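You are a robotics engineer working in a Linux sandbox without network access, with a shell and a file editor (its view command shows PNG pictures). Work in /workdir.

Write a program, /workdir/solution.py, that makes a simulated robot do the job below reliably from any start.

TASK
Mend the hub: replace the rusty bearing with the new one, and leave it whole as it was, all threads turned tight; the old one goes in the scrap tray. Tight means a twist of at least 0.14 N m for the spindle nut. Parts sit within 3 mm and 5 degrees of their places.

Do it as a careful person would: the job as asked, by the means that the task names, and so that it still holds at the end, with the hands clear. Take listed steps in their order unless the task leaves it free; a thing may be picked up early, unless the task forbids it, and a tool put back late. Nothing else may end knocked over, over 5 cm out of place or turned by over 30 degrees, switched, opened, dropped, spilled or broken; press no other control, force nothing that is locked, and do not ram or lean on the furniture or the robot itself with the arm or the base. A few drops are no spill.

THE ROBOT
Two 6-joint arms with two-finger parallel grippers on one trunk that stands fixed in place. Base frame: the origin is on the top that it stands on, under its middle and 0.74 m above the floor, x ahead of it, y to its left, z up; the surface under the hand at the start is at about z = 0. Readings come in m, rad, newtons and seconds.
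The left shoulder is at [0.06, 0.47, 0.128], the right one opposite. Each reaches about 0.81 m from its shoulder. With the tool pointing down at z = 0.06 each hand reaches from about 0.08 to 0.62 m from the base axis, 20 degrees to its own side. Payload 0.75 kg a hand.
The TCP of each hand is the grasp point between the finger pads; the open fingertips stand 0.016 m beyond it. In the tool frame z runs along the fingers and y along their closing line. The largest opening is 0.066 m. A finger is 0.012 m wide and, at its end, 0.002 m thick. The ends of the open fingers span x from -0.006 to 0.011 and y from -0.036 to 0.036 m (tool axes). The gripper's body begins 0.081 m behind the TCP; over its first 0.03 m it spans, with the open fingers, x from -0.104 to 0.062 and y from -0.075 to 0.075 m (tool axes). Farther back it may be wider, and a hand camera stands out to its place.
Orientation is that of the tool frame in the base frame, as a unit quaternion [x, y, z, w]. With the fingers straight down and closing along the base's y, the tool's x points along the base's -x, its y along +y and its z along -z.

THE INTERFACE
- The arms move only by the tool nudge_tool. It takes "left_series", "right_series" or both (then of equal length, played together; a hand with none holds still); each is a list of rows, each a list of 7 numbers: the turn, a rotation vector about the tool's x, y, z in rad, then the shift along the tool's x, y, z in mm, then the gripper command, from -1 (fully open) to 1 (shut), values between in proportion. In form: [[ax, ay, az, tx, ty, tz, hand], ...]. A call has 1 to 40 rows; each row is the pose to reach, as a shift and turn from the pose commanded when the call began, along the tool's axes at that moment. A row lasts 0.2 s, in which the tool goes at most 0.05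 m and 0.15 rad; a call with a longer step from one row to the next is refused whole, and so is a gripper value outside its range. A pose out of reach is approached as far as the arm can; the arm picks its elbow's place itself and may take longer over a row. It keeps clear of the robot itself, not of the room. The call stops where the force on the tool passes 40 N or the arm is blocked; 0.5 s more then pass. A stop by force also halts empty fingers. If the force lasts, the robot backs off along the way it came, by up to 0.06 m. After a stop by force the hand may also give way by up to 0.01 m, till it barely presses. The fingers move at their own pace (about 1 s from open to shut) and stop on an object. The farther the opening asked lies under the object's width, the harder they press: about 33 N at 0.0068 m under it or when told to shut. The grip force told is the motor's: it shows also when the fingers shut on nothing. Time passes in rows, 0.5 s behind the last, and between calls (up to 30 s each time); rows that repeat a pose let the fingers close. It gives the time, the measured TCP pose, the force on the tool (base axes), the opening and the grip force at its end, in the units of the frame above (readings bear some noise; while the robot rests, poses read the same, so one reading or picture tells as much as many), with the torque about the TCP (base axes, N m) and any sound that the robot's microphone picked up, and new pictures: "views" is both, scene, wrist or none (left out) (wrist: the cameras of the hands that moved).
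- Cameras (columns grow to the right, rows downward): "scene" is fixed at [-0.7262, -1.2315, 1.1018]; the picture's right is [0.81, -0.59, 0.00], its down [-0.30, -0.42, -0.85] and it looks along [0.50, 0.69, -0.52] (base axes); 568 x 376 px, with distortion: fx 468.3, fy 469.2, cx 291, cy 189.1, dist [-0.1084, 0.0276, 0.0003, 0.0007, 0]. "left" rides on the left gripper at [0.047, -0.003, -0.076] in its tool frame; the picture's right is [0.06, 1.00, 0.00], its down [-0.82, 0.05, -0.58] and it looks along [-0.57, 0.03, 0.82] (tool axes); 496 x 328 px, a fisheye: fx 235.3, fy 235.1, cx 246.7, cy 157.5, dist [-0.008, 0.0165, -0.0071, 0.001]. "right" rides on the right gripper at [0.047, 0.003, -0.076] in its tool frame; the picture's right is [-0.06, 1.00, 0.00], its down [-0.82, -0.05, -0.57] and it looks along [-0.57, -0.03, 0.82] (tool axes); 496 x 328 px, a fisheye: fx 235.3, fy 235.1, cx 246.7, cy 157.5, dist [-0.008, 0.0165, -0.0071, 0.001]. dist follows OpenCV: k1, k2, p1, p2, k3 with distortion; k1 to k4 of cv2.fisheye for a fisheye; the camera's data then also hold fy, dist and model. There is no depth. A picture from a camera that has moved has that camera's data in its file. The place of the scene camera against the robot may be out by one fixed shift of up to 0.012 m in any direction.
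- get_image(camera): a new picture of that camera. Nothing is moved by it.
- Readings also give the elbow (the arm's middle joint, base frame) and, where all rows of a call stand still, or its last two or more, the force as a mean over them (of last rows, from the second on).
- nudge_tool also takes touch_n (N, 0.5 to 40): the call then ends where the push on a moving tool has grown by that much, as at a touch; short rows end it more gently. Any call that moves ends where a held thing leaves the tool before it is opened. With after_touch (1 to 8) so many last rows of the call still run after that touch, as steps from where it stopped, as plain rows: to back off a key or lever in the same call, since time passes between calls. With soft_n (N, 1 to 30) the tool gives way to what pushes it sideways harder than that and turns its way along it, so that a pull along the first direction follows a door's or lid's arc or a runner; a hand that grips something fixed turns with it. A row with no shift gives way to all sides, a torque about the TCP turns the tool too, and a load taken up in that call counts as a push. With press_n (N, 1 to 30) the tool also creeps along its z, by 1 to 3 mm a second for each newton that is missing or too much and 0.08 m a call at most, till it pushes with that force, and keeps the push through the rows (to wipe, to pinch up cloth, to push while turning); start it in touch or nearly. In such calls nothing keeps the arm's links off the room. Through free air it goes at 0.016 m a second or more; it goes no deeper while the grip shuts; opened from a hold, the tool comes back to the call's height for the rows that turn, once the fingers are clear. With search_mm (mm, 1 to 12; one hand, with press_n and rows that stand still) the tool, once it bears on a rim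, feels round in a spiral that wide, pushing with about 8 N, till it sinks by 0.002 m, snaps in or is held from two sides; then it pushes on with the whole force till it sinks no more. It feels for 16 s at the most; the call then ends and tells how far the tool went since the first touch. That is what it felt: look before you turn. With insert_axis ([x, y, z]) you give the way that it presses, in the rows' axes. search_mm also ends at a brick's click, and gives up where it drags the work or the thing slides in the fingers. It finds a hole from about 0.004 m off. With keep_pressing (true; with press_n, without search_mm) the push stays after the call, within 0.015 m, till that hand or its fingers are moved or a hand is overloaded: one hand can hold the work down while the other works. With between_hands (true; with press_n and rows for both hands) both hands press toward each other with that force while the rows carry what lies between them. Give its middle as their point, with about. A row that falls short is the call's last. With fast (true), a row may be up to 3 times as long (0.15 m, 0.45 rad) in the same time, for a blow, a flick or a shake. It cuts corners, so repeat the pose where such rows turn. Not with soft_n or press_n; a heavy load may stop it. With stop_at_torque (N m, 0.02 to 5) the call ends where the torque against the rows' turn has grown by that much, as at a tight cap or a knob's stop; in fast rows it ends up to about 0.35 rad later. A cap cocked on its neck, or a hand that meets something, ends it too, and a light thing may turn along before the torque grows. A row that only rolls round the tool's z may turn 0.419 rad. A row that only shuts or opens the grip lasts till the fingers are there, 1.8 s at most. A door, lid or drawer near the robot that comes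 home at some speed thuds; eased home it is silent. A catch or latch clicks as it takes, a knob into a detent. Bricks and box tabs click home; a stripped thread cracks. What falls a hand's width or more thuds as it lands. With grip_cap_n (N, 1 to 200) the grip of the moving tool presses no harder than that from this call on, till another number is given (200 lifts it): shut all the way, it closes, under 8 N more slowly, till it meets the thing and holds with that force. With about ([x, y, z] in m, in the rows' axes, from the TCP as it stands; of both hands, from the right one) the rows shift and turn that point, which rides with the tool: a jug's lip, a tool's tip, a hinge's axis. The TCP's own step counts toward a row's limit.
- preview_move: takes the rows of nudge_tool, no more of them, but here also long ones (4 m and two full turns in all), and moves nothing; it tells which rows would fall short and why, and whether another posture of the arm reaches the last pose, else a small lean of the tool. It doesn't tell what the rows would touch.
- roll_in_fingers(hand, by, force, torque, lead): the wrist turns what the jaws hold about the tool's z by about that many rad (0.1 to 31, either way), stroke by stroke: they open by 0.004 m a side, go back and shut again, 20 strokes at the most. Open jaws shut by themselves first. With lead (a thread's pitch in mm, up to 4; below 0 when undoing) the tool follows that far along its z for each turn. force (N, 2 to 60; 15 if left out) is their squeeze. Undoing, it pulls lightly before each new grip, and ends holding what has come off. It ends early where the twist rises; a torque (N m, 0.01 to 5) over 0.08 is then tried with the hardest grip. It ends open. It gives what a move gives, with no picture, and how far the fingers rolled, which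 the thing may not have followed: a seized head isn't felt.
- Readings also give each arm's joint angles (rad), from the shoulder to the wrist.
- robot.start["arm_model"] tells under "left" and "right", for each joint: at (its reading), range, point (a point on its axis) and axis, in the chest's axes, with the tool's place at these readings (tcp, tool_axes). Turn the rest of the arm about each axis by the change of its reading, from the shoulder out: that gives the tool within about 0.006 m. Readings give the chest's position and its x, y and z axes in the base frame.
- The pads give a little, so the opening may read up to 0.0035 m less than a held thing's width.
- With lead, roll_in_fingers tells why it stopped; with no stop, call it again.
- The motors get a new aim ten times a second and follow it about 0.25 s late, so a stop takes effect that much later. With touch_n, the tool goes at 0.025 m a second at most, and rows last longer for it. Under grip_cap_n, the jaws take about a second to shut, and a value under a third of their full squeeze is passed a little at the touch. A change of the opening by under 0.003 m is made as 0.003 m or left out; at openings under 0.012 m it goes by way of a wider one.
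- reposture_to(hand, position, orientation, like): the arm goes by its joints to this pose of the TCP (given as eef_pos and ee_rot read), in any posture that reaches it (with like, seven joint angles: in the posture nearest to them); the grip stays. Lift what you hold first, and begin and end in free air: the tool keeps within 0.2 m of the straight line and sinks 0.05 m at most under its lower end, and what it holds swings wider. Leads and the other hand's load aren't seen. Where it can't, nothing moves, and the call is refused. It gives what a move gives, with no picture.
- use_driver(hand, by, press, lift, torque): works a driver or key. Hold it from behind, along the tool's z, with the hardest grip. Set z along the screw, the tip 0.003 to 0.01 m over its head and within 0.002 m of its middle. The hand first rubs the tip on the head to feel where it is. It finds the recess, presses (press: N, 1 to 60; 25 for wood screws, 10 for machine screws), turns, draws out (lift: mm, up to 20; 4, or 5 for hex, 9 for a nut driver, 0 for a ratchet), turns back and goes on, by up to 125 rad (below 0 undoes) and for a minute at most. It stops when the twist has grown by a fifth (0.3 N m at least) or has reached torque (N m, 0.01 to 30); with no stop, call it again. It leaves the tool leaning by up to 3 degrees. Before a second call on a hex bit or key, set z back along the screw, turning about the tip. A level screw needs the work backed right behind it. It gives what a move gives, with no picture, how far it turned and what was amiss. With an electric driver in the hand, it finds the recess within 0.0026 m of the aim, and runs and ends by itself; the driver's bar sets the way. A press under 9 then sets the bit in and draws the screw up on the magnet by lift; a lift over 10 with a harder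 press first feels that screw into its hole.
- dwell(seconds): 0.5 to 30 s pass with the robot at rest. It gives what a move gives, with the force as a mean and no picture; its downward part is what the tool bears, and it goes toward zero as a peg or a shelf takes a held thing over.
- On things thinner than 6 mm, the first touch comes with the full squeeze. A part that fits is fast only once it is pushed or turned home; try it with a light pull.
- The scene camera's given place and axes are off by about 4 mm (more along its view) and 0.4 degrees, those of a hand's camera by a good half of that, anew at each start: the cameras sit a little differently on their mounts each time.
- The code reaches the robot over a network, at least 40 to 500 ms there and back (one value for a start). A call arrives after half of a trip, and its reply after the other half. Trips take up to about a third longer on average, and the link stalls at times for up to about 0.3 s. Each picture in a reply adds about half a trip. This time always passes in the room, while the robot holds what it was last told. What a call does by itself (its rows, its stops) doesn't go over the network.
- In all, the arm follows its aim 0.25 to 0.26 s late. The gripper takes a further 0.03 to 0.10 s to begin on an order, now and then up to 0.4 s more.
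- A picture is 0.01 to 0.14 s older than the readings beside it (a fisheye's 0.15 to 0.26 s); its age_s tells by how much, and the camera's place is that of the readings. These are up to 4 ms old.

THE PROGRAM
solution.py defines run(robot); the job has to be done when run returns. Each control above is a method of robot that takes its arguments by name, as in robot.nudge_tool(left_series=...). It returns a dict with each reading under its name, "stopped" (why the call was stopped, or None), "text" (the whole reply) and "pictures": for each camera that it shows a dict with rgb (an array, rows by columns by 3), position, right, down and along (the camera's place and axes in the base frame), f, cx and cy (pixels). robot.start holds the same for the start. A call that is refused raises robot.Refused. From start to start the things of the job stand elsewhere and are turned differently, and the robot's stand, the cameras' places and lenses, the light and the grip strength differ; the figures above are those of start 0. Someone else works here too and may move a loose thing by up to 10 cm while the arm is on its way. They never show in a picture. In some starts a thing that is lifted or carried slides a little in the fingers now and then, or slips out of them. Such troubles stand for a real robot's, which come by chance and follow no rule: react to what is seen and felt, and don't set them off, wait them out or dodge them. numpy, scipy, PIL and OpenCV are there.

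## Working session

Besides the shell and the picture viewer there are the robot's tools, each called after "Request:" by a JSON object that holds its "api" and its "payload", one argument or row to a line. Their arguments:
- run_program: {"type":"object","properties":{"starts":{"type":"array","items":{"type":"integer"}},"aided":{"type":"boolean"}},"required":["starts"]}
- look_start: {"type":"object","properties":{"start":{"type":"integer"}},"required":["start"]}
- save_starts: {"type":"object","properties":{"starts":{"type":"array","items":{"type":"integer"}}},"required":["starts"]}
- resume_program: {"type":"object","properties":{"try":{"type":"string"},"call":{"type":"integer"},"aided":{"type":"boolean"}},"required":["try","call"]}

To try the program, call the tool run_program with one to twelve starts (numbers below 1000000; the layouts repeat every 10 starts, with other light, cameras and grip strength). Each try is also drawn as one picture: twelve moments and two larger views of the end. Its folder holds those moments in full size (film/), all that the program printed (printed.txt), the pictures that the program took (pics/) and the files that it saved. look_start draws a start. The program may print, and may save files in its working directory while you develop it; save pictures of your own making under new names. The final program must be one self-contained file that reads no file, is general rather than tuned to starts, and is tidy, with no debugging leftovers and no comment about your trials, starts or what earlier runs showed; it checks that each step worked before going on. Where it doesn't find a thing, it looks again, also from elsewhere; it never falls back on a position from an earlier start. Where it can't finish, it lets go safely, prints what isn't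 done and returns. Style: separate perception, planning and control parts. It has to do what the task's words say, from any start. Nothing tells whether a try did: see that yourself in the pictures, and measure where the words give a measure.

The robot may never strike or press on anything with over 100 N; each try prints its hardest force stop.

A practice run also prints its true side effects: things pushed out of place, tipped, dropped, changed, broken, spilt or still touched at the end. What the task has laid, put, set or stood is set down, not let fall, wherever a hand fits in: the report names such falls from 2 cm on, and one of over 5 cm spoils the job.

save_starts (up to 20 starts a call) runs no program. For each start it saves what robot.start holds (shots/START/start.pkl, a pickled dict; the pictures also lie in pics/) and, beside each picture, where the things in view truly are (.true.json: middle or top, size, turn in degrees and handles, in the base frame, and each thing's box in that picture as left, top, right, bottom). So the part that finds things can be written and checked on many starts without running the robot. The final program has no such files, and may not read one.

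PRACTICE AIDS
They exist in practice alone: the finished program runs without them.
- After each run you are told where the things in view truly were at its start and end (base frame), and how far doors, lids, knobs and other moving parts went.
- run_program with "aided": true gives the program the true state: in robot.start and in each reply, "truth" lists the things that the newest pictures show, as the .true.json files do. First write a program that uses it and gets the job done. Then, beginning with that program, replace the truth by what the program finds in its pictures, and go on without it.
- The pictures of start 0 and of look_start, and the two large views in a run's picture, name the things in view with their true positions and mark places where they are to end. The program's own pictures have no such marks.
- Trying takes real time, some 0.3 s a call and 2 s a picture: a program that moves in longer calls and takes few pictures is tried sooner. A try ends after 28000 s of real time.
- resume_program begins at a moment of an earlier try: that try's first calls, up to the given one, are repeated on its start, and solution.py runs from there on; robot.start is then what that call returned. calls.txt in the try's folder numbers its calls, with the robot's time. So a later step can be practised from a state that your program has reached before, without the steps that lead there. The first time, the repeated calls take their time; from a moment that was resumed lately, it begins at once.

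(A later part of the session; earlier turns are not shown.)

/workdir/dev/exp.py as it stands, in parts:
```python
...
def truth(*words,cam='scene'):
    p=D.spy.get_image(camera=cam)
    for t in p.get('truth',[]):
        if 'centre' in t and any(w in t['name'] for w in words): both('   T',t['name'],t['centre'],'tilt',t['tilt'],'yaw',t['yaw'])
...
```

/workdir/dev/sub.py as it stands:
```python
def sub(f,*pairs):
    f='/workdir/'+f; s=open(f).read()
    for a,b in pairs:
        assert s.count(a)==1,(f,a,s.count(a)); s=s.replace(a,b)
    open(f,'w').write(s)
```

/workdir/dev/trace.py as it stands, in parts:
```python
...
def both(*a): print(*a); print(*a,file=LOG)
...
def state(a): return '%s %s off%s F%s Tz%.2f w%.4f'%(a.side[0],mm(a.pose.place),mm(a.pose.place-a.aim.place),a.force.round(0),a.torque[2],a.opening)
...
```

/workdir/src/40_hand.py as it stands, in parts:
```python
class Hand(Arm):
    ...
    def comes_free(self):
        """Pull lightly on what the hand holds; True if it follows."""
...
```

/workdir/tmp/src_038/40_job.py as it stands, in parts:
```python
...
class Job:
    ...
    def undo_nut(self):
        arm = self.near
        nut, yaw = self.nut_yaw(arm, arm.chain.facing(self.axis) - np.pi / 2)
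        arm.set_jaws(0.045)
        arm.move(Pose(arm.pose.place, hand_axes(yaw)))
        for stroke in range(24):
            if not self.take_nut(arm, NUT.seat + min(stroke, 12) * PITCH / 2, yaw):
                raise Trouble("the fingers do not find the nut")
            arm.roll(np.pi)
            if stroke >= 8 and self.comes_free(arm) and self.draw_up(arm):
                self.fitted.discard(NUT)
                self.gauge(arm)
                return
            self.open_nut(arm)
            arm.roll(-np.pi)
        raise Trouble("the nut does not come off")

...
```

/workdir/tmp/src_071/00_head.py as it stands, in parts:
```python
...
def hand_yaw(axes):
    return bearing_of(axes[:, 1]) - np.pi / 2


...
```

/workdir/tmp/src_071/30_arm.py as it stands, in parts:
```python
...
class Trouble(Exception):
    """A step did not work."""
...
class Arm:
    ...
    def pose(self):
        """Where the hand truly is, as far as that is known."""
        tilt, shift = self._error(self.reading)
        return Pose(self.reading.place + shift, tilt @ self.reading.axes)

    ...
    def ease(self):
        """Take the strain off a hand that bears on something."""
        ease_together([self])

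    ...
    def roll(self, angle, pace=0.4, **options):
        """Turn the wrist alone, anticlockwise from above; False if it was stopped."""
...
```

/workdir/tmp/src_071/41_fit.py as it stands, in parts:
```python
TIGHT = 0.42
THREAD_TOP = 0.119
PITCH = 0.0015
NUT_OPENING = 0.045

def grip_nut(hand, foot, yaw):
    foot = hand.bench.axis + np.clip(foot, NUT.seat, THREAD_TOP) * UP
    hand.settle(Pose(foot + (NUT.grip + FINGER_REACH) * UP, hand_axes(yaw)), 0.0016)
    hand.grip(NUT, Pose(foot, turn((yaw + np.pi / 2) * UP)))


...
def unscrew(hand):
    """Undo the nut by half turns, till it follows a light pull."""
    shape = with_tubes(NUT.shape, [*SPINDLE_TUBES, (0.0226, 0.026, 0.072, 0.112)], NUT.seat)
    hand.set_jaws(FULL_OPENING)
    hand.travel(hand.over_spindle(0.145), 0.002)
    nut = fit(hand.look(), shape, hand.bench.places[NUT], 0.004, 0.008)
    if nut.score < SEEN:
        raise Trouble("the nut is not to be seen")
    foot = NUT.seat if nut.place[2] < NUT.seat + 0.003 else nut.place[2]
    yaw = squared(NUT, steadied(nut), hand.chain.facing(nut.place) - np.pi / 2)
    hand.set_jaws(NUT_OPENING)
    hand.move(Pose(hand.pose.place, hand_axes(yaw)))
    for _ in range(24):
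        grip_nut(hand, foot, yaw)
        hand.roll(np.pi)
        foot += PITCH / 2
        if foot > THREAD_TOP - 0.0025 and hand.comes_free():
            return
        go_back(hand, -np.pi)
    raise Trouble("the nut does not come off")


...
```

```bash
cd /workdir && sed -n 120,226p runs/071_start9/trace.txt | cut -c1-230
```

```text
 128     < comes_free False
 129     . jaws n1  l [138.5  45.1 139.2] off[2.5 0.  0.8] F[-2.  8. -5.] Tz-0.02 w0.0448
 130     . roll n1 True l [139.7  44.5 139.1] off[0. 0. 0.] F[ 0. -4.  1.] Tz0.01 w0.0448
 133     . settle n3  l [137.   44.9 137.9] off[-0.3 -1.2 -0.8] F[-0. -1.  5.] Tz0.03 w0.0448
 134     . jaws n1  l [136.8  44.9 136.3] off[-0.5 -1.2 -2.4] F[-2.  1.  4.] Tz0.04 w0.0278
 135     . roll n1 True l [138.5  45.1 137. ] off[0. 0. 0.] F[ 1. -2.  6.] Tz-0.02 w0.0278
 135     > comes_free
 136        .. l [138.6  45.1 137.1] off[ 0.1  0.  -3.9] F[  2.  -1. -26.] Tz-0.03 w0.0278
 137     < comes_free False
 138     . jaws n1  l [138.5  45.2 137.1] off[-0.1  0.1  0. ] F[ 1. -2. -2.] Tz-0.06 w0.0448
 139     . roll n1 True l [137.3  45.4 137.2] off[0. 0. 0.] F[ 2. -5. -0.] Tz0.02 w0.0448
 140     . settle n1  l [136.7  45.5 141.9] off[-1.1 -0.3  2.1] F[ 1. -9. -2.] Tz0.01 w0.0448
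 141     . jaws n1  l [136.9  45.3 142.1] off[-0.9 -0.5  2.3] F[  1. -12.   0.] Tz-0.01 w0.0278
 142     . roll n1 True l [138.5  45.3 142.9] off[0. 0. 0.] F[ 2. -4.  0.] Tz0.02 w0.0278
 142     > comes_free
 143        .. l [138.6  46.  147. ] off[0.1 0.7 0.1] F[ 0.  2. -8.] Tz0.01 w0.0278
 143     < comes_free True
 143    > draw_up
 144       .. l [138.   46.7 148. ] off[-0.6  0.7 -3. ] F[ 0.  1. -7.] Tz-0.01 w0.0278
 145     !! stopped in row 3 (left hand): the held thing left the tool; the commanded pose is now the measured one
 145       .. l [137.9  46.1 153.6] off[0. 0. 0.] F[ 1. -4.  3.] Tz-0.01 w0.0000
 145 Mishap: the nut slipped from the fingers.
 145  > recover nut
 148   > locate nut
 148    > examine nut (P([137.8  45.8 110. ] tilt 0.0 yaw 0 s0.00) P([136.2  45.8 112.7] til 0.01 0.005
 149     . settle n1  l [135.8  23.2 200.8] off[-0.2 -0.7 -1.2] F[-2. 15. -6.] Tz0.02 w0.0659
 150     W four-stud hub [0.14, 0.051, 0.076] tilt 0 yaw -95.0 was [0.14, 0.052, 0.076] -90.0
 150     W spindle nut [0.14, 0.05, 0.127] tilt 0 yaw -92.0 was [0.14, 0.05, 0.118] -90.0
 154     . settle n1  l [140.5  68.4 202.1] off[0.9 0.7 0.1] F[  2. -11.   2.] Tz-0.05 w0.0659
 155     ~ fit_twice pic 155 P([136.1  45.8 121.2] tilt 0.2 yaw 30 s0.58) indle washer d[-3.9 -4.2 14.7] t0 y-94.0 | spindle nut d[-3.9 -4.2  2.2] t0 y-92.0
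 155    < examine P([136.1  45.8 121.2] tilt 0.2 yaw 30 s0.58)
 155  > stow nut
 155   > take nut
 155    > unscrew
 159     . settle n1  l [138.4  42.7 162.2] off[ 0.1 -0.6  1.2] F[-0. -3.  6.] Tz0.01 w0.0659
 160     ~ fit pic 160 P([137.6  46.5 120.9] tilt 0.0 yaw 30 s0.48) indle washer d[-2.4 -3.5 14.4] t0 y-94.0 | spindle nut d[-2.4 -3.5  1.9] t0 y-92.0
 164     . settle n3  l [137.7  46.1 140.5] off[-0.5  0.4 -0.3] F[ 1. -2.  5.] Tz-0.02 w0.0451
 165     . jaws n1  l [137.7  45.2 140. ] off[-0.5 -0.5 -0.8] F[1. 1. 4.] Tz0.01 w0.0278
 166     !! stopped in row 7 (left hand): the force on the tool passed its limit at 54 N (the readings are from after the stop); the commanded pose is now the measured one
 166     . roll n1 False l [128.7  65.8 137.8] off[0. 0. 0.] F[-3.  5.  6.] Tz0.06 w0.0000
 166     > comes_free
 167        .. l [130.3  66.5 141. ] off[ 1.6  0.7 -0.8] F[ 1. -7. -2.] Tz-0.02 w0.0000
 167     < comes_free True
 167    > draw_up
 168       .. l [130.4  66.1 144. ] off[ 0.1 -0.4 -1. ] F[ 0.  1. -7.] Tz0.02 w0.0000
 168 Mishap: the nut slipped from the fingers.
 168  > recover nut
 171   > locate nut
 171    > examine nut (P([137.8  45.8 110. ] tilt 0.0 yaw 0 s0.00) P([136.2  45.8 112.7] til 0.01 0.005
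 175     . settle n1  l [134.9  23.5 201.6] off[-1.1 -0.4 -0.4] F[-3. 15. -7.] Tz-0.02 w0.0656
 180     . settle n1  l [141.3  68.3 201.7] off[ 1.7  0.6 -0.3] F[  3. -15.   4.] Tz0.01 w0.0656
 181     ~ fit_twice pic 181 P([136.   45.4 121.6] tilt 0.3 yaw 30 s0.60) indle washer d[-4.  -4.6 15.1] t0 y-94.0 | spindle nut d[-4.  -4.6  2.6] t0 y-93.0
 181    < examine P([136.   45.4 121.6] tilt 0.3 yaw 30 s0.60)
 181  > stow nut
 181   > take nut
 181    > unscrew
 185     . settle n1  l [138.2  43.4 162.5] off[-0.1  0.1  1.5] F[ 1. -0.  4.] Tz-0.02 w0.0656
 186     ~ fit pic 186 P([137.6  46.7 122. ] tilt 0.0 yaw 29 s0.49) indle washer d[-2.4 -3.3 15.5] t0 y-94.0 | spindle nut d[-2.4 -3.3  3. ] t0 y-93.0
 188     . settle n1  l [137.3  45.6 138.7] off[-0.5 -0.2 -1.8] F[ 0. -2.  4.] Tz0.05 w0.0445
 189     . jaws n1  l [137.4  45.1 137.8] off[-0.4 -0.7 -2.7] F[ 0. -5.  8.] Tz0.00 w0.0278
 190     !! stopped in row 8 (left hand): the force on the tool passed its limit at 51 N (the readings are from after the stop); the commanded pose is now the measured one
 190     . roll n1 False l [127.7  65.9 136.9] off[0. 0. 0.] F[-1.  3.  7.] Tz0.11 w0.0000
 190     > comes_free
 191        .. l [128.   65.2 138.6] off[ 0.3 -0.7 -2.3] F[-3. 10. -9.] Tz0.00 w0.0000
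 192        .. l [129.4  63.1 142.5] off[ 1.7 -2.8 -2.4] F[-1.  3. -7.] Tz0.01 w0.0000
 192     < comes_free True
 192    > draw_up
 193       .. l [129.8  63.1 145.9] off[ 0.4  0.  -0.6] F[ 0. -2. -5.] Tz0.01 w0.0000
 193 Mishap: the nut slipped from the fingers.
 193  > recover nut
 196   > locate nut
 196    > examine nut (P([137.8  45.8 110. ] tilt 0.0 yaw 0 s0.00) P([136.2  45.8 112.7] til 0.01 0.005
 200     . settle n1  l [135.5  23.6 202.5] off[-0.5 -0.3  0.5] F[-1. 15. -6.] Tz-0.06 w0.0659
 205     . settle n1  l [139.2  68.3 201.6] off[-0.4  0.6 -0.4] F[-3. 12. -6.] Tz-0.01 w0.0659
 206     ~ fit_twice pic 206 P([136.5  45.5 121.1] tilt 0.3 yaw 32 s0.62) indle washer d[-3.5 -4.5 14.6] t0 y-94.0 | spindle nut d[-3.5 -4.5  2.1] t0 y-91.0
 206    < examine P([136.5  45.5 121.1] tilt 0.3 yaw 32 s0.62)
 206  > stow nut
 206   > take nut
 206    > unscrew
 210     . settle n1  l [137.9  43.1 162.6] off[-0.4 -0.2  1.6] F[  3. -15.   3.] Tz0.00 w0.0659
 211     ~ fit pic 211 P([137.9  46.3 121.3] tilt 0.0 yaw 91 s0.47) indle washer d[-2.1 -3.7 14.8] t0 y-94.0 | spindle nut d[-2.1 -3.7  2.3] t0 y-91.0
 213     . settle n1  l [137.8  46.9 142.7] off[-0.   1.1  2.2] F[ 0. -2.  5.] Tz0.01 w0.0451
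 214     . jaws n1  l [137.8  45.6 141.1] off[-0.  -0.2  0.6] F[-1.  4.  3.] Tz0.03 w0.0278
 215     . roll n1 True l [138.1  45.5 141.1] off[0. 0. 0.] F[ 2. -4.  8.] Tz0.01 w0.0278
 215     > comes_free
 216        .. l [138.   46.8 144.7] off[-0.1  1.3 -0.4] F[-0.  3. -8.] Tz0.04 w0.0278
 216     < comes_free True
 216    > draw_up
 217       .. l [138.4  46.1 148.9] off[ 0.4 -0.7  0.2] F[-0.  1. -7.] Tz0.03 w0.0278
 218       .. l [138.1  46.8 152.1] off[ 0.1  0.  -0.6] F[ 0. -2. -6.] Tz-0.04 w0.0278
 219       .. l [138.2  46.5 155.2] off[ 0.2 -0.3 -1.5] F[-0.  0. -7.] Tz-0.05 w0.0278
 220       .. l [138.1  47.  159.4] off[ 0.1  0.2 -1.3] F[-0.  1. -8.] Tz-0.01 w0.0278
 221     > gauge
 222      W spindle nut [0.14, 0.052, 0.147] tilt 0 yaw 89.0 was [0.14, 0.05, 0.127] -92.0
 222      ~ fit_held pic 222 P([137.6  46.9 138.7] tilt 0.4 yaw 92 s0.40) spindle nut d[-2.4 -5.1 -0.3] t0 y89.0
 222   > park
 222    > set_down [0.0, 190.0, 0.0]
 226     . settle n1  l [  2.  189.6  41.7] off[ 1.6 -0.3  1.5] F[-0. -2.  5.] Tz-0.06 w0.0278
 227       .. l [  1.5 188.7  38.2] off[ 1.1 -1.2  2. ] F[ 1. -2.  5.] Tz-0.05 w0.0278
 228       .. l [  1.  188.5  34.3] off[ 0.6 -1.4  2.1] F[ 1. -2.  5.] Tz-0.07 w0.0278
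 229       .. l [  0.9 189.1  30.8] off[ 0.5 -0.8  2.6] F[-0. -2.  5.] Tz-0.06 w0.0278
 230       .. l [  0.7 189.4  26.2] off[ 0.3 -0.5  2. ] F[ 0. -2.  5.] Tz-0.09 w0.0278
 231       .. l [  0.4 188.8  23.2] off[ 0.  -1.1  3. ] F[-1. -3.  6.] Tz-0.05 w0.0278
 232       .. l [  0.3 189.   21.6] off[-0.1 -0.9  5.4] F[-1. -2. 21.] Tz-0.05 w0.0278
 232     . lower n6 True l [  0.3 189.   21.6] off[-0.1 -0.9  5.4] F[-1. -2. 21.] Tz-0.05 w0.0278
 232     > let_go
 234      . jaws n1  l [  0.9 189.4  21.9] off[0.6 0.4 0.3] F[ 0.  0. -5.] Tz0.02 w0.0438
```

```bash
cd /workdir && ls runs/071_start9 | head -40; sed -n 140,146p runs/071_start9/calls.txt | cut -c1-400; sed -n 163,168p runs/071_start9/calls.txt | cut -c1-600; sed -n 60,119p runs/071_start9/trace.txt | cut -c1-200
```

```text
calls.txt
film
film.png
fits.pkl
pics
printed.txt
solution.py
state_00.pkl
state_01.pkl
state_02.pkl
state_03.pkl
state_04.pkl
state_05.pkl
state_06.pkl
state_07.pkl
state_08.pkl
state_09.pkl
state_10.pkl
state_11.pkl
state_12.pkl
state_13.pkl
state_14.pkl
state_15.pkl
state_16.pkl
state_17.pkl
state_18.pkl
state_19.pkl
state_20.pkl
trace.txt
140 291.8 s nudge_tool
141 293.4 s nudge_tool
142 296.1 s nudge_tool
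143 297.7 s nudge_tool
144 299.3 s nudge_tool
145 301.4 s nudge_tool
146 303.4 s nudge_tool
163 341.8 s nudge_tool
164 344.4 s nudge_tool
165 345.9 s nudge_tool
166 348.4 s nudge_tool
167 349.8 s nudge_tool
168 351.4 s nudge_tool
=== step 5 after call 65 take off the nut
  65  > stow nut
  65   > take nut
  65    > unscrew
  69     . settle n1  l [139.2  42.9 160.6] off[ 0.9 -0.4 -0.4] F[ 2. -8. -2.] Tz-0.04 w0.0659
  70     W red grease cap [0.075, 0.177, 0.018] tilt 0 yaw 126.0 was [0.138, 0.049, 0.154] -90.0
  70     ~ fit pic 70 P([137.3  46.7 111.7] tilt 0.0 yaw 36 s0.48) indle washer d[-2.7 -3.3  5.2] t0 y-90.0 | spindle nut d[-2.7 -3.3  1.7] t0 y-90.0
  72     . settle n1  l [138.6  46.  131.2] off[ 0.8  0.2 -0.3] F[ 0. -2.  4.] Tz0.01 w0.0451
  73     . jaws n1  l [138.8  44.8 129.9] off[ 1.  -1.  -1.6] F[-0. -1.  4.] Tz-0.10 w0.0282
  74     . roll n1 True l [137.   45.2 130.5] off[0. 0. 0.] F[-2.  4.  4.] Tz-0.06 w0.0278
  75     . jaws n1  l [137.7  45.5 129.8] off[ 0.7  0.3 -0.7] F[-3.  3.  3.] Tz-0.05 w0.0445
  76     . roll n1 True l [138.6  46.5 129.9] off[0. 0. 0.] F[0. 1. 5.] Tz0.07 w0.0451
  77     . settle n1  l [137.4  46.5 133.4] off[-0.4  0.7  1.1] F[ 1.  1. -8.] Tz0.06 w0.0448
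  78     . jaws n1  l [137.5  45.1 133.9] off[-0.3 -0.7  1.6] F[  3. -12.   0.] Tz0.02 w0.0278
  79     . roll n1 True l [137.9  45.  134.9] off[0. 0. 0.] F[ 1. -8. -2.] Tz-0.05 w0.0278
  80     . jaws n1  l [137.8  45.3 135.4] off[-0.1  0.3  0.5] F[ 1. -9. -2.] Tz-0.03 w0.0448
  81     . roll n1 True l [137.5  45.3 136.1] off[0. 0. 0.] F[ 2. -9. -0.] Tz0.05 w0.0448
  82     . settle n1  l [137.6  45.9 131.8] off[-0.2  0.1 -1.2] F[-1. -2.  4.] Tz-0.06 w0.0448
  83     . jaws n1  l [137.8  45.  131.3] off[-0.  -0.8 -1.7] F[-1. -3.  5.] Tz-0.01 w0.0278
  84     . roll n1 True l [137.6  45.  131.9] off[0. 0. 0.] F[ 0. -4.  8.] Tz-0.09 w0.0278
  85     . jaws n1  l [138.3  46.4 130.1] off[ 0.7  1.4 -1.8] F[-0. -3.  4.] Tz0.01 w0.0448
  86     . roll n1 True l [141.7  47.6 129.9] off[0. 0. 0.] F[1. 3. 3.] Tz0.05 w0.0448
  88     . settle n2  l [136.9  45.7 133. ] off[-0.9 -0.1 -0.8] F[ 0. -2.  4.] Tz0.03 w0.0448
  89     . jaws n1  l [137.1  45.  132.7] off[-0.7 -0.8 -1.1] F[-0. -2.  8.] Tz0.02 w0.0278
  90     . roll n1 True l [138.3  45.3 133.4] off[0. 0. 0.] F[-1.  1.  5.] Tz-0.08 w0.0278
  91     . jaws n1  l [137.7  45.7 131.8] off[-0.6  0.4 -1.6] F[-1.  5.  1.] Tz0.01 w0.0448
  92     . roll n1 True l [137.5  45.4 129.9] off[0. 0. 0.] F[-2.  8. -2.] Tz0.04 w0.0448
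  95     . settle n3  l [137.9  46.9 133.8] off[ 0.1  1.1 -0.7] F[0. 2. 3.] Tz-0.02 w0.0448
  96     . jaws n1  l [137.7  45.3 133.3] off[-0.1 -0.5 -1.2] F[-1.  1.  0.] Tz0.03 w0.0278
  97     . roll n1 True l [137.6  45.3 133.8] off[0. 0. 0.] F[0. 1. 2.] Tz-0.06 w0.0278
  98     . jaws n1  l [137.5  45.7 133.4] off[-0.1  0.4 -0.4] F[ 0. -2.  3.] Tz0.06 w0.0448
  99     . roll n1 True l [137.7  47.  131.3] off[0. 0. 0.] F[-2.  6.  0.] Tz0.05 w0.0448
 101     . settle n2  l [137.5  45.5 137.1] off[-0.6 -0.5  1.6] F[ 2. -3.  4.] Tz-0.04 w0.0448
 102     . jaws n1  l [137.4  45.1 136.7] off[-0.7 -0.9  1.2] F[ 1. -0.  6.] Tz-0.05 w0.0278
 103     . roll n1 True l [137.6  45.2 137.3] off[0. 0. 0.] F[ 1. -2.  8.] Tz-0.09 w0.0278
 104     . jaws n1  l [137.   45.4 136.2] off[-0.6  0.2 -1.1] F[ 1. -2.  4.] Tz-0.04 w0.0448
 105     . roll n1 True l [136.8  46.4 135. ] off[0. 0. 0.] F[-2.  6. -0.] Tz0.02 w0.0448
 106     . settle n1  l [136.8  45.8 137.8] off[-1.   0.   1.8] F[  2. -13.  -0.] Tz0.01 w0.0448
 107     . jaws n1  l [136.9  44.9 138. ] off[-0.9 -0.9  2. ] F[  4. -14.   0.] Tz-0.01 w0.0278
 108     . roll n1 True l [138.8  45.3 138.7] off[0. 0. 0.] F[ 0. -7.  0.] Tz-0.06 w0.0278
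 109     . jaws n1  l [138.7  45.2 138.9] off[-0.1 -0.1  0.2] F[ 1. -3. -3.] Tz-0.02 w0.0448
 110     . roll n1 True l [138.1  45.4 139.4] off[0. 0. 0.] F[ 0. -6. -3.] Tz0.01 w0.0448
 111     . settle n1  l [138.8  46.1 135.2] off[ 1.   0.3 -1.6] F[-2. 13. -3.] Tz0.01 w0.0448
 112     . jaws n1  l [138.8  45.2 135.3] off[ 1.  -0.6 -1.5] F[-0.  6.  0.] Tz0.01 w0.0278
 113     . roll n1 True l [136.5  45.1 135.9] off[0. 0. 0.] F[-0.  9.  0.] Tz-0.05 w0.0278
 114     . jaws n1  l [136.6  45.  135.7] off[ 0.1 -0.1 -0.2] F[-2.  8. -1.] Tz0.00 w0.0448
 115     . roll n1 True l [137.8  44.6 135.6] off[0. 0. 0.] F[-0.  7. -0.] Tz0.06 w0.0448
 116     . settle n1  l [138.   45.8 137.9] off[0.2 0.  0.4] F[  3. -15.   2.] Tz0.05 w0.0448
 117     . jaws n1  l [137.9  45.1 138.3] off[ 0.1 -0.7  0.8] F[  2. -18.   1.] Tz0.01 w0.0278
 118     . roll n1 True l [137.4  45.1 139.3] off[0. 0. 0.] F[  2. -14.  -0.] Tz-0.06 w0.0278
 118     > comes_free
 119        .. l [137.5  45.1 139.3] off[ 0.1  0.  -4. ] F[ -1.   3. -25.] Tz-0.04 w0.0278
 120     < comes_free False
 121     . jaws n1  l [136.9  45.  139.3] off[-0.6 -0.1  0. ] F[ 0. -0. -1.] Tz0.01 w0.0448
 122     . roll n1 True l [137.  46. 139.] off[0. 0. 0.] F[ 0. -2.  0.] Tz0.02 w0.0448
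 124     . settle n2  l [138.8  44.7 138.1] off[ 1.2 -1.6  0.1] F[ 2. -2.  5.] Tz0.05 w0.0448
 125     . jaws n1  l [139.5  45.  137.6] off[ 1.9 -1.3 -0.4] F[ 2. -5. 12.] Tz0.00 w0.0278
 126     . roll n1 True l [135.8  45.  138.3] off[0. 0. 0.] F[-4.  8.  2.] Tz-0.04 w0.0278
 126     > comes_free
 127        .. l [136.   45.1 138.4] off[ 0.2  0.1 -3.9] F[ -4.  10. -26.] Tz0.00 w0.0278
```

```bash
cd /workdir && cat > tmp/e78.py <<'EOF'
def exp(job):
    h=job.near
    both('start',state(h),np.round(np.degrees(hand_yaw(h.pose.axes))),np.round(h.angles,2))
    for k in range(8):
        ok=h.roll(np.pi/8)
        both(k,ok,state(h),np.round(np.degrees(hand_yaw(h.pose.axes))),np.round(h.angles,2),np.round(h.torque,2))
        truth('nut',cam='left')
        if not ok: break
EOF
python3 dev/exp.py 071_start9 5 tmp/e78.py
```

```text
(no output)
```

Request:
{"api": "resume_program", "payload": {
  "try": "071_start9",
  "call": 165,
  "aided": true
}}

```text
start 9: the program ran to its end; ended at 355 s after 10 calls; force stops 1, the hardest at 53 N; side effects: hub nut is still touched; picture: runs/078_start9/film.png
truly, at the start (base frame, m): new bearing middle [0.158, -0.238, 0.008], turned -88.0 degrees; four-stud hub middle [0.14, 0.05, 0.076], turned -90.0 degrees; red grease cap middle [0.14, 0.05, 0.125], turned -90.0 degrees; scrap tray top [0.193, 0.287, 0.004], turned -74.0 degrees; hub leaflet middle [0.393, 0.109, 0.133], turned -90.0 degrees; scrap tray middle [0.193, 0.287, 0.014], turned -74.0 degrees
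truly, at the end (base frame, m): new bearing middle [0.158, -0.238, 0.008], turned -88.0 degrees; four-stud hub middle [0.14, 0.051, 0.076], turned -95.0 degrees; small outer bearing middle [0.14, 0.05, 0.098], turned -94.0 degrees; spindle washer middle [0.14, 0.05, 0.108], turned -94.0 degrees; spindle nut middle [0.14, 0.05, 0.127], turned -97.0 degrees; red grease cap middle [0.075, 0.177, 0.018], turned 126.0 degrees; scrap tray top [0.193, 0.287, 0.004], turned -74.0 degrees; scrap tray middle [0.193, 0.287, 0.014], turned -74.0 degrees; hub leaflet middle [0.393, 0.109, 0.133], turned -90.0 degrees
start l [137.6  45.2 139.8] off[0. 0. 0.] F[0. 0. 4.] Tz0.01 w0.0278 -180.0 [ 1.4   0.24  1.55  0.    1.3  -1.75]
0 True l [138.6  45.2 140. ] off[0. 0. 0.] F[ 2. -5.  8.] Tz-0.60 w0.0310 -160.0 [ 1.4   0.24  1.55 -0.    1.3  -1.4 ] [-0.03 -0.07 -0.6 ]
   T spindle nut [0.14, 0.05, 0.127] tilt 0 yaw -92.0
1 True l [142.6  50.5 138.7] off[0. 0. 0.] F[ 1. 10.  6.] Tz-0.15 w0.0282 -136.0 [ 1.39  0.24  1.55 -0.01  1.32 -0.98] [-0.11 -0.15 -0.15]
   T spindle nut [0.14, 0.05, 0.127] tilt 0 yaw -92.0
2 True l [143.7  55.4 137.6] off[0. 0. 0.] F[ 3. 16. 12.] Tz-0.50 w0.0262 -114.0 [ 1.38  0.24  1.56 -0.01  1.34 -0.61] [ 0.01  0.22 -0.5 ]
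   T spindle nut [0.14, 0.05, 0.127] tilt 0 yaw -92.0
3 True l [138.8  60.8 136.9] off[0. 0. 0.] F[-2. 25. 17.] Tz-0.36 w0.0182 -91.0 [ 1.39  0.24  1.57 -0.    1.36 -0.2 ] [ 0.15  0.04 -0.36]
   T spindle nut [0.14, 0.05, 0.127] tilt 0 yaw -92.0
4 False l [130.1  65.9 137.4] off[0. 0. 0.] F[-2.  2.  9.] Tz0.03 w0.0000 -70.0 [1.4  0.23 1.57 0.01 1.38 0.18] [-0.21  0.01  0.03]
   T spindle nut [0.14, 0.05, 0.127] tilt 0 yaw -97.0
```

```bash
cd /workdir && cat > tmp/e79.py <<'EOF'
def exp(job):
    h=job.near
    both('start',state(h))
    both('free?',h.comes_free(),state(h)); truth('nut',cam='left')
    for k in range(3):
        ok=h.roll(0.15,0.05,stop_at_torque=0.45); both('ccw',ok,state(h),h.stopped); truth('nut',cam='left')
        if not ok: break
    h.ease()
    for k in range(2):
        ok=h.roll(-0.2,0.05,stop_at_torque=0.3); both('cw',ok,state(h),h.stopped); truth('nut',cam='left')
    ok=h.roll(np.pi,stop_at_torque=0.45); both('ccw',ok,state(h),h.stopped); truth('nut',cam='left')
    both('free?',h.comes_free(),state(h)); truth('nut',cam='left')
EOF
python3 dev/exp.py 071_start9 5 tmp/e79.py
```

```text
(no output)
```

Request:
{"api": "resume_program", "payload": {
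  "try": "071_start9",
  "call": 165,
  "aided": true
}}

```text
start 9: the program ran to its end; ended at 372 s after 21 calls; force stops 0; side effects: hub nut is still touched; picture: runs/079_start9/film.png
truly, at the start (base frame, m): new bearing middle [0.158, -0.238, 0.008], turned -88.0 degrees; four-stud hub middle [0.14, 0.05, 0.076], turned -90.0 degrees; red grease cap middle [0.14, 0.05, 0.125], turned -90.0 degrees; scrap tray top [0.193, 0.287, 0.004], turned -74.0 degrees; hub leaflet middle [0.393, 0.109, 0.133], turned -90.0 degrees; scrap tray middle [0.193, 0.287, 0.014], turned -74.0 degrees
truly, at the end (base frame, m): new bearing middle [0.158, -0.238, 0.008], turned -88.0 degrees; four-stud hub middle [0.14, 0.051, 0.076], turned -95.0 degrees; small outer bearing middle [0.14, 0.05, 0.098], turned -94.0 degrees; spindle washer middle [0.14, 0.05, 0.108], turned -94.0 degrees; spindle nut middle [0.138, 0.053, 0.136], turned 90.0 degrees; red grease cap middle [0.075, 0.177, 0.018], turned 126.0 degrees; scrap tray top [0.193, 0.287, 0.004], turned -74.0 degrees; hub leaflet middle [0.393, 0.109, 0.133], turned -90.0 degrees; scrap tray middle [0.193, 0.287, 0.014], turned -74.0 degrees
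start l [137.6  45.2 139.8] off[0. 0. 0.] F[0. 0. 4.] Tz0.01 w0.0278
free? True l [136.6  48.1 144.1] off[-1.   2.9 -7.7] F[-1.  8. -4.] Tz-0.01 w0.0278
   T spindle nut [0.139, 0.053, 0.131] tilt 1 yaw -92.0
ccw True l [136.2  48.  144.6] off[0. 0. 0.] F[-1. 10. -5.] Tz-0.05 w0.0278 None
   T spindle nut [0.139, 0.053, 0.132] tilt 1 yaw -84.0
ccw True l [136.7  48.  144.9] off[0. 0. 0.] F[-0.  3.  0.] Tz0.01 w0.0278 None
   T spindle nut [0.139, 0.053, 0.132] tilt 1 yaw -75.0
ccw True l [136.5  47.8 144.9] off[0. 0. 0.] F[-1.  2. -2.] Tz-0.05 w0.0278 None
   T spindle nut [0.139, 0.053, 0.132] tilt 1 yaw -67.0
cw True l [137.9  47.7 143.9] off[0. 0. 0.] F[-1.  8.  6.] Tz0.05 w0.0278 None
   T spindle nut [0.14, 0.053, 0.131] tilt 1 yaw -78.0
cw True l [138.4  47.6 143.9] off[0. 0. 0.] F[0. 4. 7.] Tz0.04 w0.0278 None
   T spindle nut [0.141, 0.053, 0.131] tilt 1 yaw -89.0
ccw True l [136.9  45.5 142.2] off[0. 0. 0.] F[ 1. -1.  5.] Tz-0.04 w0.0278 None
   T spindle nut [0.139, 0.051, 0.13] tilt 2 yaw 90.0
free? True l [136.  48. 148.] off[-0.9  2.5 -6.2] F[ 1.  2. -5.] Tz0.00 w0.0278
   T spindle nut [0.138, 0.053, 0.136] tilt 2 yaw 90.0
```

```bash
cd /workdir && python3 - <<'EOF'
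import sys; sys.path.insert(0,'dev')
from sub import sub
sub('src/41_fit.py',('''    for _ in range(24):
        grip_nut(hand, foot, yaw)
        hand.roll(np.pi)
        foot += PITCH / 2
        if foot > THREAD_TOP - 0.0025 and hand.comes_free():
            return
''','''    for stroke in range(24):
        grip_nut(hand, foot, yaw)
        if not stroke and foot > NEARLY_OFF and hand.comes_free():
            return
        if not hand.roll(np.pi, stop_at_torque=0.4 if foot > NEARLY_OFF else 1.0):
            raise Trouble("the nut does not turn")
        foot += PITCH / 2
        if foot > NEARLY_OFF and hand.comes_free():
            return
'''),('''THREAD_TOP = 0.119
''','''THREAD_TOP = 0.119
NEARLY_OFF = THREAD_TOP - 0.0025
'''))
EOF
grep -n "Mishap" runs/071_start3/trace.txt runs/071_start7/trace.txt; awk '/=== step 16/,/=== step 18/' runs/071_start3/trace.txt | cut -c1-220 | head -70
```

```text
runs/071_start3/trace.txt:537: 520 Mishap: the washer is not where it was.
runs/071_start7/trace.txt:534: 526 Mishap: the hub does not go down.
=== step 16 after call 507 fit the outer bearing
 507  > mount outer bearing
 507   > confirm left outer bearing
 507    > see_seat left outer bearing
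 511     . settle n1  l [159.7  51.2 158.9] off[-0.9  0.5 -1.1] F[-4. 11. -2.] Tz0.02 w0.0657
 512     ~ fit pic 512 P([160.3  53.4  -0.8] tilt 0.4 yaw 1 s0.46) 
 512     ~ fit pic 512 P([163.6  50.5  90.8] tilt 0.1 yaw 0 s0.36) uter bearing d[  3.6  -0.5 -13.2] t2 y86.0
 512    < see_seat P([163.6  50.5  90.8] tilt 0.1 yaw 0 s0.36)
=== step 17 after call 512 fit the washer
 512  > mount washer
 512   > fetch washer
 512    > take washer
 512     > reach_for washer
 512      > grasp left washer P([287.6 149.2  -0. ] tilt 0.0 yaw -113 s0.00) 0.051 ()
 512      < grasp (-3.31 0)
 517      . settle n2  l [285.  150.6  63.7] off[-0.1  0.9 -0.2] F[ 0. -2.  5.] Tz-0.02 w0.0657
 518      ~ fit pic 518 P([288.  149.7  -1.6] tilt 0.1 yaw -113 s0.91) indle washer d[-1.   1.7 -2.1] t0 y-23.0
 519      . settle n1  l [285.2 149.4  27.5] off[-0.3 -0.7  0.1] F[-1. -0.  4.] Tz-0.01 w0.0505
 520      W spindle washer [0.244, 0.232, 0.002] tilt 0 yaw -22.0 was [0.289, 0.148, 0.002] -23.0
 520      ~ fit pic 520 P([282.8 152.   -1.4] tilt 0.0 yaw -113 s0.10) 
 520 Mishap: the washer is not where it was.
 520  > recover washer
 523   > locate washer
 523    > examine washer (P([287.6 149.2  -0. ] tilt 0.0 yaw 0 s0.00)) 0.02 0.012
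 524     . settle n1  l [284.7 168.3  46.3] off[-0.8 -2.9  2.4] F[ 0. -1.  5.] Tz0.00 w0.0657
 529     . settle n1  l [291.  124.6  45.1] off[ 1.4 -2.8  1.2] F[ 1. -3.  5.] Tz-0.01 w0.0657
 530     ~ fit_twice pic 530 P([284.2 166.6   0.6] tilt 0.1 yaw 0 s-0.14) 
 530    < examine P([284.2 166.6   0.6] tilt 0.1 yaw 0 s-0.14)
 530    > see_studs
 534     . settle n1  l [159.7  50.6 180.6] off[-0.9 -0.1 -0.4] F[-4. 14. -6.] Tz0.03 w0.0657
 535     ~ fit_hub pic 535 P([160.8  53.5  38.9] tilt 0.4 yaw 34 s0.62) new bearing d[ 0.8  3.5 -6.1] t0 y-20.0 | our-stud hub d[-0.2  2.5 -1.1] t0 y81.0
 535    > survey
 545    < survey (   )
 545    ~ find_upright pic 545 P([252.7 230.9   0. ] tilt 0.0 yaw 0 s0.87) indle washer d[ 8.7 -1.1 -0.5] t0 y-22.0
 545    > find_changes (   ) washer arr
 545    < find_changes ([245.0, 230.0, 0.0])
 545    > examine washer (P([245. 230.   0.] tilt 0.0 yaw 0 s0.00)) 0.02 0.012
 549     . settle n1  l [231.7 212.8  44.6] off[0.1 0.2 0.6] F[-0. -0.  4.] Tz-0.05 w0.0657
 554     . settle n1  l [260.  248.8  45.6] off[1.7 1.3 1.6] F[-0. -1.  5.] Tz0.09 w0.0657
 555     ~ fit_twice pic 555 P([243.9 233.3  -1.1] tilt 0.3 yaw -0 s0.85) indle washer d[-0.1  1.3 -1.6] t0 y-22.0
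 555    < examine P([243.9 233.3  -1.1] tilt 0.3 yaw -0 s0.85)
 555  > mount washer
 555   > fetch washer
 555    > take washer
 555     > reach_for washer
 555      > grasp left washer P([243.9 233.3  -1.1] tilt 0.0 yaw -0 s0.85) 0.051 (arr)
 555      < grasp (-1.172 0)
 560      . settle n2  l [244.8 231.6  62.2] off[-0.   0.6 -0.7] F[2. 1. 6.] Tz-0.04 w0.0657
 561      ~ fit pic 561 P([242.7 234.6  -1.3] tilt 0.1 yaw -0 s0.89) indle washer d[-1.3  2.6 -1.8] t0 y-22.0
 562      . settle n1  l [242.7 233.3  27.7] off[-0.9  0.9 -0. ] F[ 2. -0.  6.] Tz0.02 w0.0505
 563      ~ fit pic 563 P([242.5 234.6  -0.8] tilt 0.3 yaw -0 s0.79) indle washer d[-1.5  2.6 -1.3] t0 y-22.0
 568      . settle n5  l [243.7 233.   23.7] off[0.1 0.5 0.4] F[ 0. -2.  5.] Tz-0.01 w0.0505
 569        .. l [244.1 232.5  20.8] off[ 0.5 -0.   0.5] F[ 0. -0.  5.] Tz-0.03 w0.0505
 570        .. l [244.4 232.3  17.8] off[ 0.8 -0.2  0.5] F[-1. -2.  6.] Tz-0.01 w0.0505
 571        .. l [244.2 232.7  15.3] off[0.6 0.2 1. ] F[-1.  0. 10.] Tz-0.05 w0.0505
 572        .. l [244.3 232.6  15.3] off[0.7 0.1 4. ] F[ 0. -1. 23.] Tz-0.09 w0.0505
 572      . lower n4 True l [244.3 232.6  15.3] off[0.7 0.1 4. ] F[ 0. -1. 23.] Tz-0.09 w0.0505
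 573     < reach_for P([242.5 234.6  -0.8] tilt 0.0 yaw 0 s0.00)
 574     . jaws n1  l [244.  232.2  15.2] off[-0.3 -0.4 -0.1] F[ 1. -2.  4.] Tz0.01 w0.0308
 574     > draw_up
 575      > gauge
 576       W spindle washer [0.244, 0.233, 0.019] tilt 0 yaw -22.0 was [0.244, 0.232, 0.002] -22.0
 576       ~ fit_held pic 576 P([242.2 235.9  16.2] tilt 0.3 yaw -0 s0.78) indle washer d[-1.8  2.9 -1.3] t0 y-22.0
 576   < fetch left
 576   > slide_on
 576    > hook_on
 580     . settle n1  l [159.6  54.1 152.2] off[-0.1 -1.5  1. ] F[ 0. -3.  4.] Tz-0.04 w0.0308
 580     > gauge
 581      W spindle washer [0.159, 0.051, 0.138] tilt 12 yaw -31.0 was [0.244, 0.233, 0.019] -22.0
 581      ~ fit_held pic 581 P([159.7  54.1 136.2] tilt 11.7 yaw -11 s0.70) indle washer d[ 0.7  3.1 -0.3] t12 y-31.0
```

```bash
cd /workdir && grep -n "W small outer" runs/071_start3/trace.txt | cut -c1-200; awk '/=== step 15/,/=== step 16/' runs/071_start3/trace.txt | cut -c1-200 | tail -42;  awk '/=== step 17/,/=== step 18/' runs/071_start3/trace.txt | cut -c1-200 | tail -32
```

```text
239: 242     W small outer bearing [0.161, 0.051, 0.151] tilt 1 yaw 89.0 was [0.16, 0.051, 0.098] 90.0
261: 261     W small outer bearing [0.22, -0.072, 0.058] tilt 0 yaw 89.0 was [0.161, 0.051, 0.151] 89.0
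480: 472     W small outer bearing [0.22, -0.071, 0.08] tilt 3 yaw 91.0 was [0.22, -0.072, 0.058] 89.0
490: 477     W small outer bearing [0.16, 0.049, 0.162] tilt 4 yaw 89.0 was [0.22, -0.071, 0.08] 91.0
515: 501     W small outer bearing [0.16, 0.051, 0.112] tilt 2 yaw 86.0 was [0.16, 0.049, 0.162] 89.0
602: 598     W small outer bearing [0.16, 0.05, 0.098] tilt 0 yaw 78.0 was [0.16, 0.051, 0.112] 86.0
 468     . jaws n1  l [259.2 -31.1  50.7] off[-0.4  0.3  0.3] F[-2.  3.  1.] Tz0.05 w0.0114
 469     . jaws n1  r [182.9 -99.7  48. ] off[-0.3  0.8  0.9] F[ 2.  1. -0.] Tz0.16 w0.0110
 471    > gauge
 472     W four-stud hub [0.219, -0.071, 0.058] tilt 3 yaw 87.0 was [0.22, -0.071, 0.036] 85.0
 472     W small outer bearing [0.22, -0.071, 0.08] tilt 3 yaw 91.0 was [0.22, -0.072, 0.058] 89.0
 472     ~ fit_hub pic 472 P([215.9 -68.4  23. ] tilt 1.8 yaw 38 s0.36) our-stud hub d[-3.1  2.6  1. ] t3 y87.0
 473     ~ fit_hub pic 473 P([220.6 -68.1  20.6] tilt 3.8 yaw 42 s0.40) our-stud hub d[ 1.6  2.9 -2.4] t3 y86.0
 473    < gauge True
 473    . lift n4  l [258.2 -29.6  70.2] off[ -7.    3.1 -16.8] F[ -3.   0. -13.] Tz-0.05 w0.0110 r [ 182.9 -100.7   71.8] off[ -1.3  -3.9 -10.6] F[  1.   2. -16.] Tz-0.27 w0.0110
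 474    . carry n1  l [206.8  91.2 191.1] off[ -0.1   2.9 -16.1] F[  7. -16.  -6.] Tz-0.08 w0.0114 r [123.   25.1 189.9] off[ -1.3  -0.9 -10.1] F[ -2. -12.  -8.] Tz-0.10 w0.0110
 475    . carry n1  l [201.9  92.7 184.6] off[  0.5   3.3 -14. ] F[  8. -15.  -6.] Tz-0.07 w0.0114 r [121.6  22.3 179.9] off[ -1.2   0.3 -11.7] F[ 3. 16. -3.] Tz0.12 w0.0110
 476    . carry n1  l [200.2  91.7 157.4] off[-0.5  2.5 -7. ] F[ 1. -2. -1.] Tz-0.15 w0.0110 r [121.4  20.6 151.7] off[-1.5 -0.2 -9.4] F[ 1.  3. -0.] Tz0.13 w0.0110
 476    > gauge
 477     W four-stud hub [0.159, 0.051, 0.14] tilt 4 yaw 85.0 was [0.219, -0.071, 0.058] 87.0
 477     W small outer bearing [0.16, 0.049, 0.162] tilt 4 yaw 89.0 was [0.22, -0.071, 0.08] 91.0
 477     ~ fit_hub pic 477 P([158.5  57.9 105.2] tilt 3.4 yaw 38 s0.37) our-stud hub d[-0.5  6.9  1.2] t4 y85.0
 478     ~ fit_hub pic 478 P([160.3  57.5 104.5] tilt 2.4 yaw 40 s0.38) our-stud hub d[1.3 6.5 0.5] t4 y85.0
 478    < gauge True
 479    . carry n1  l [199.9  91.5 147.3] off[-1.5  1.8 -5.2] F[-1. -2.  0.] Tz-0.11 w0.0110 r [121.9  20.1 142. ] off[ -1.6  -1.3 -11.9] F[ 1.  4. -1.] Tz0.09 w0.0110
 480    . carry n1  l [201.4  92.3 137. ] off[-0.8  2.  -3.6] F[-0. -2.  3.] Tz-0.06 w0.0114 r [123.7  20.9 133.6] off[ -0.   -1.8 -12.7] F[ 2.  3. -2.] Tz0.08 w0.0110
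 481    . carry n1  l [200.7  92.9 128.3] off[-0.8  2.9 -4.8] F[-0. -3.  1.] Tz-0.11 w0.0114 r [122.9  21.7 127.5] off[  0.6  -1.6 -13.7] F[ 2.  2. -3.] Tz0.16 w0.0110
 481    > thread_outer
 483     . carry n2  l [198.1  91.5 113. ] off[-3.3  2.4 -7. ] F[  1. -11.  -8.] Tz0.08 w0.0114 r [120.8  19.7 113.3] off[ -0.8  -3.3 -14.6] F[-1. -6. -8.] Tz0.01 w0.0110
 484     . carry n1  l [200.4  92.9 112. ] off[-3.6  3.2 -6.3] F[-2. -2. -0.] Tz-0.16 w0.0114 r [123.   21.4 112.4] off[ -0.   -3.4 -12.5] F[ -3. -13.  -8.] Tz-0.10 w0.0110
 484    > put_down 0.05225
 485       .. l [200.8  92.4 108.4] off[-3.2  2.7 -5.9] F[-3. -2. -0.] Tz-0.16 w0.0114 r [123.2  21.7 109.2] off[  0.2  -3.1 -11.7] F[ 1. -2. -4.] Tz-0.02 w0.0110
 486       .. l [201.1  92.7 104.3] off[-2.9  3.  -6. ] F[-4. -1. -0.] Tz-0.16 w0.0114 r [123.7  21.9 105.4] off[  0.7  -2.9 -11.5] F[ 1.  2. -2.] Tz0.07 w0.0110
 487       .. l [201.2  92.8 101.7] off[-2.8  3.1 -4.6] F[-1. -2.  1.] Tz-0.16 w0.0114 r [124.1  21.8 102.1] off[  1.1  -3.  -10.8] F[ 2.  1. -2.] Tz0.09 w0.0110
 488       .. l [201.2  92.8  97.7] off[-2.8  3.1 -4.6] F[-2. -2.  1.] Tz-0.15 w0.0114 r [123.6  22.2  98.4] off[  0.6  -2.6 -10.5] F[ 1.  2. -0.] Tz0.10 w0.0110
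 489       .. l [201.1  92.1  93.7] off[-2.9  2.4 -4.6] F[-3. -3.  2.] Tz-0.21 w0.0114 r [123.7  21.7  94.5] off[  0.7  -3.1 -10.4] F[ 2.  2. -1.] Tz0.10 w0.0110
 490       .. l [201.1  91.9  90.9] off[-2.9  2.2 -3.4] F[-2. -2.  6.] Tz-0.26 w0.0114 r [123.5  21.9  91.7] off[ 0.5 -2.9 -9.2] F[2. 1. 2.] Tz0.01 w0.0110
 491       .. l [201.8  90.4  91.2] off[-2.2  0.7  0.9] F[-2.  3. 10.] Tz-0.25 w0.0114 r [122.6  22.8  90.8] off[-0.4 -2.  -6.1] F[0. 2. 5.] Tz-0.02 w0.0110
 492       .. l [202.5  89.1  91.2] off[-1.5 -0.6  4.9] F[-3.  2. 13.] Tz-0.23 w0.0114 r [121.8  23.9  90.4] off[-1.2 -0.9 -2.5] F[-1. -2.  7.] Tz-0.05 w0.0110
 492    < put_down True
 494    . jaws n1  l [203.9  90.4  90.7] off[ 1.4  1.3 -0.5] F[-1.  0. -1.] Tz0.07 w0.0243
 495    . jaws n1  r [120.9  23.7  90.3] off[-0.9 -0.2 -0.1] F[-1. -3. -0.] Tz-0.10 w0.0239
 497   > remember
 497    > survey
 501     W four-stud hub [0.161, 0.051, 0.076] tilt 0 yaw 81.0 was [0.159, 0.051, 0.14] 85.0
 501     W small outer bearing [0.16, 0.051, 0.112] tilt 2 yaw 86.0 was [0.16, 0.049, 0.162] 89.0
 507    < survey (   )
=== step 16 after call 507 fit the outer bearing
 574     > draw_up
 575      > gauge
 576       W spindle washer [0.244, 0.233, 0.019] tilt 0 yaw -22.0 was [0.244, 0.232, 0.002] -22.0
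 576       ~ fit_held pic 576 P([242.2 235.9  16.2] tilt 0.3 yaw -0 s0.78) indle washer d[-1.8  2.9 -1.3] t0 y-22.0
 576   < fetch left
 576   > slide_on
 576    > hook_on
 580     . settle n1  l [159.6  54.1 152.2] off[-0.1 -1.5  1. ] F[ 0. -3.  4.] Tz-0.04 w0.0308
 580     > gauge
 581      W spindle washer [0.159, 0.051, 0.138] tilt 12 yaw -31.0 was [0.244, 0.233, 0.019] -22.0
 581      ~ fit_held pic 581 P([159.7  54.1 136.2] tilt 11.7 yaw -11 s0.70) indle washer d[ 0.7  3.1 -0.3] t12 y-31.0
 586     . settle n5  l [158.8  55.4 146.6] off[-0.4  0.3 -0.3] F[ 0. -2.  4.] Tz-0.02 w0.0312
 587       .. l [159.   54.2 139.9] off[-0.5 -0.5  0.9] F[ 0. -1.  6.] Tz0.06 w0.0312
 588       .. l [159.9  52.3 134.3] off[-0.6  1.5 -0.7] F[-4. 14. -1.] Tz0.01 w0.0308
 589       .. l [160.2  52.7 129.8] off[ 0.2 -0.1 -1.2] F[  4. -14.   1.] Tz-0.01 w0.0308
 589    > slide_down 0.106
 590       .. l [159.7  52.7 127.4] off[-0.3 -0.1 -0.6] F[-0.  1.  5.] Tz0.01 w0.0308
 591       .. l [159.8  52.7 125.4] off[-0.2 -0.1  0.4] F[-0. -2.  5.] Tz-0.03 w0.0308
 592       .. l [159.9  52.3 123.4] off[-0.1 -0.5  1.4] F[-0. -2.  7.] Tz0.04 w0.0308
 593       .. l [160.   52.3 122.6] off[-0.  -0.5  3.6] F[-0. -4. 17.] Tz0.06 w0.0308
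 593     . lower n4 True l [160.   52.3 122.6] off[-0.  -0.5  3.6] F[-0. -4. 17.] Tz0.06 w0.0308
 593    > let_go 0.005
 595     . jaws n1  l [161.6  52.6 123.3] off[1.6 0.3 0.7] F[ 1. -2.  3.] Tz-0.03 w0.0350
 596   > confirm left washer
 596    > see_seat left washer
 597     . settle n1  l [159.4  50.7 161.2] off[-1.2 -0.   1.2] F[-4. 14. -5.] Tz0.00 w0.0657
 598     W small outer bearing [0.16, 0.05, 0.098] tilt 0 yaw 78.0 was [0.16, 0.051, 0.112] 86.0
 598     W spindle washer [0.16, 0.05, 0.108] tilt 0 yaw -36.0 was [0.159, 0.051, 0.138] -31.0
 598     ~ fit pic 598 P([160.5  53.4  -0.9] tilt 0.4 yaw -0 s0.55) 
 598     ~ fit pic 598 P([160.5  53.  105.1] tilt 0.1 yaw -0 s0.63) uter bearing d[ 0.5  3.  15.1] t0 y78.0 | indle washer d[ 0.5  3.  -1.4] t0 y-36.0
 598    < see_seat P([160.5  53.  105.1] tilt 0.1 yaw -0 s0.63)
=== step 18 after call 598 fit the nut
```

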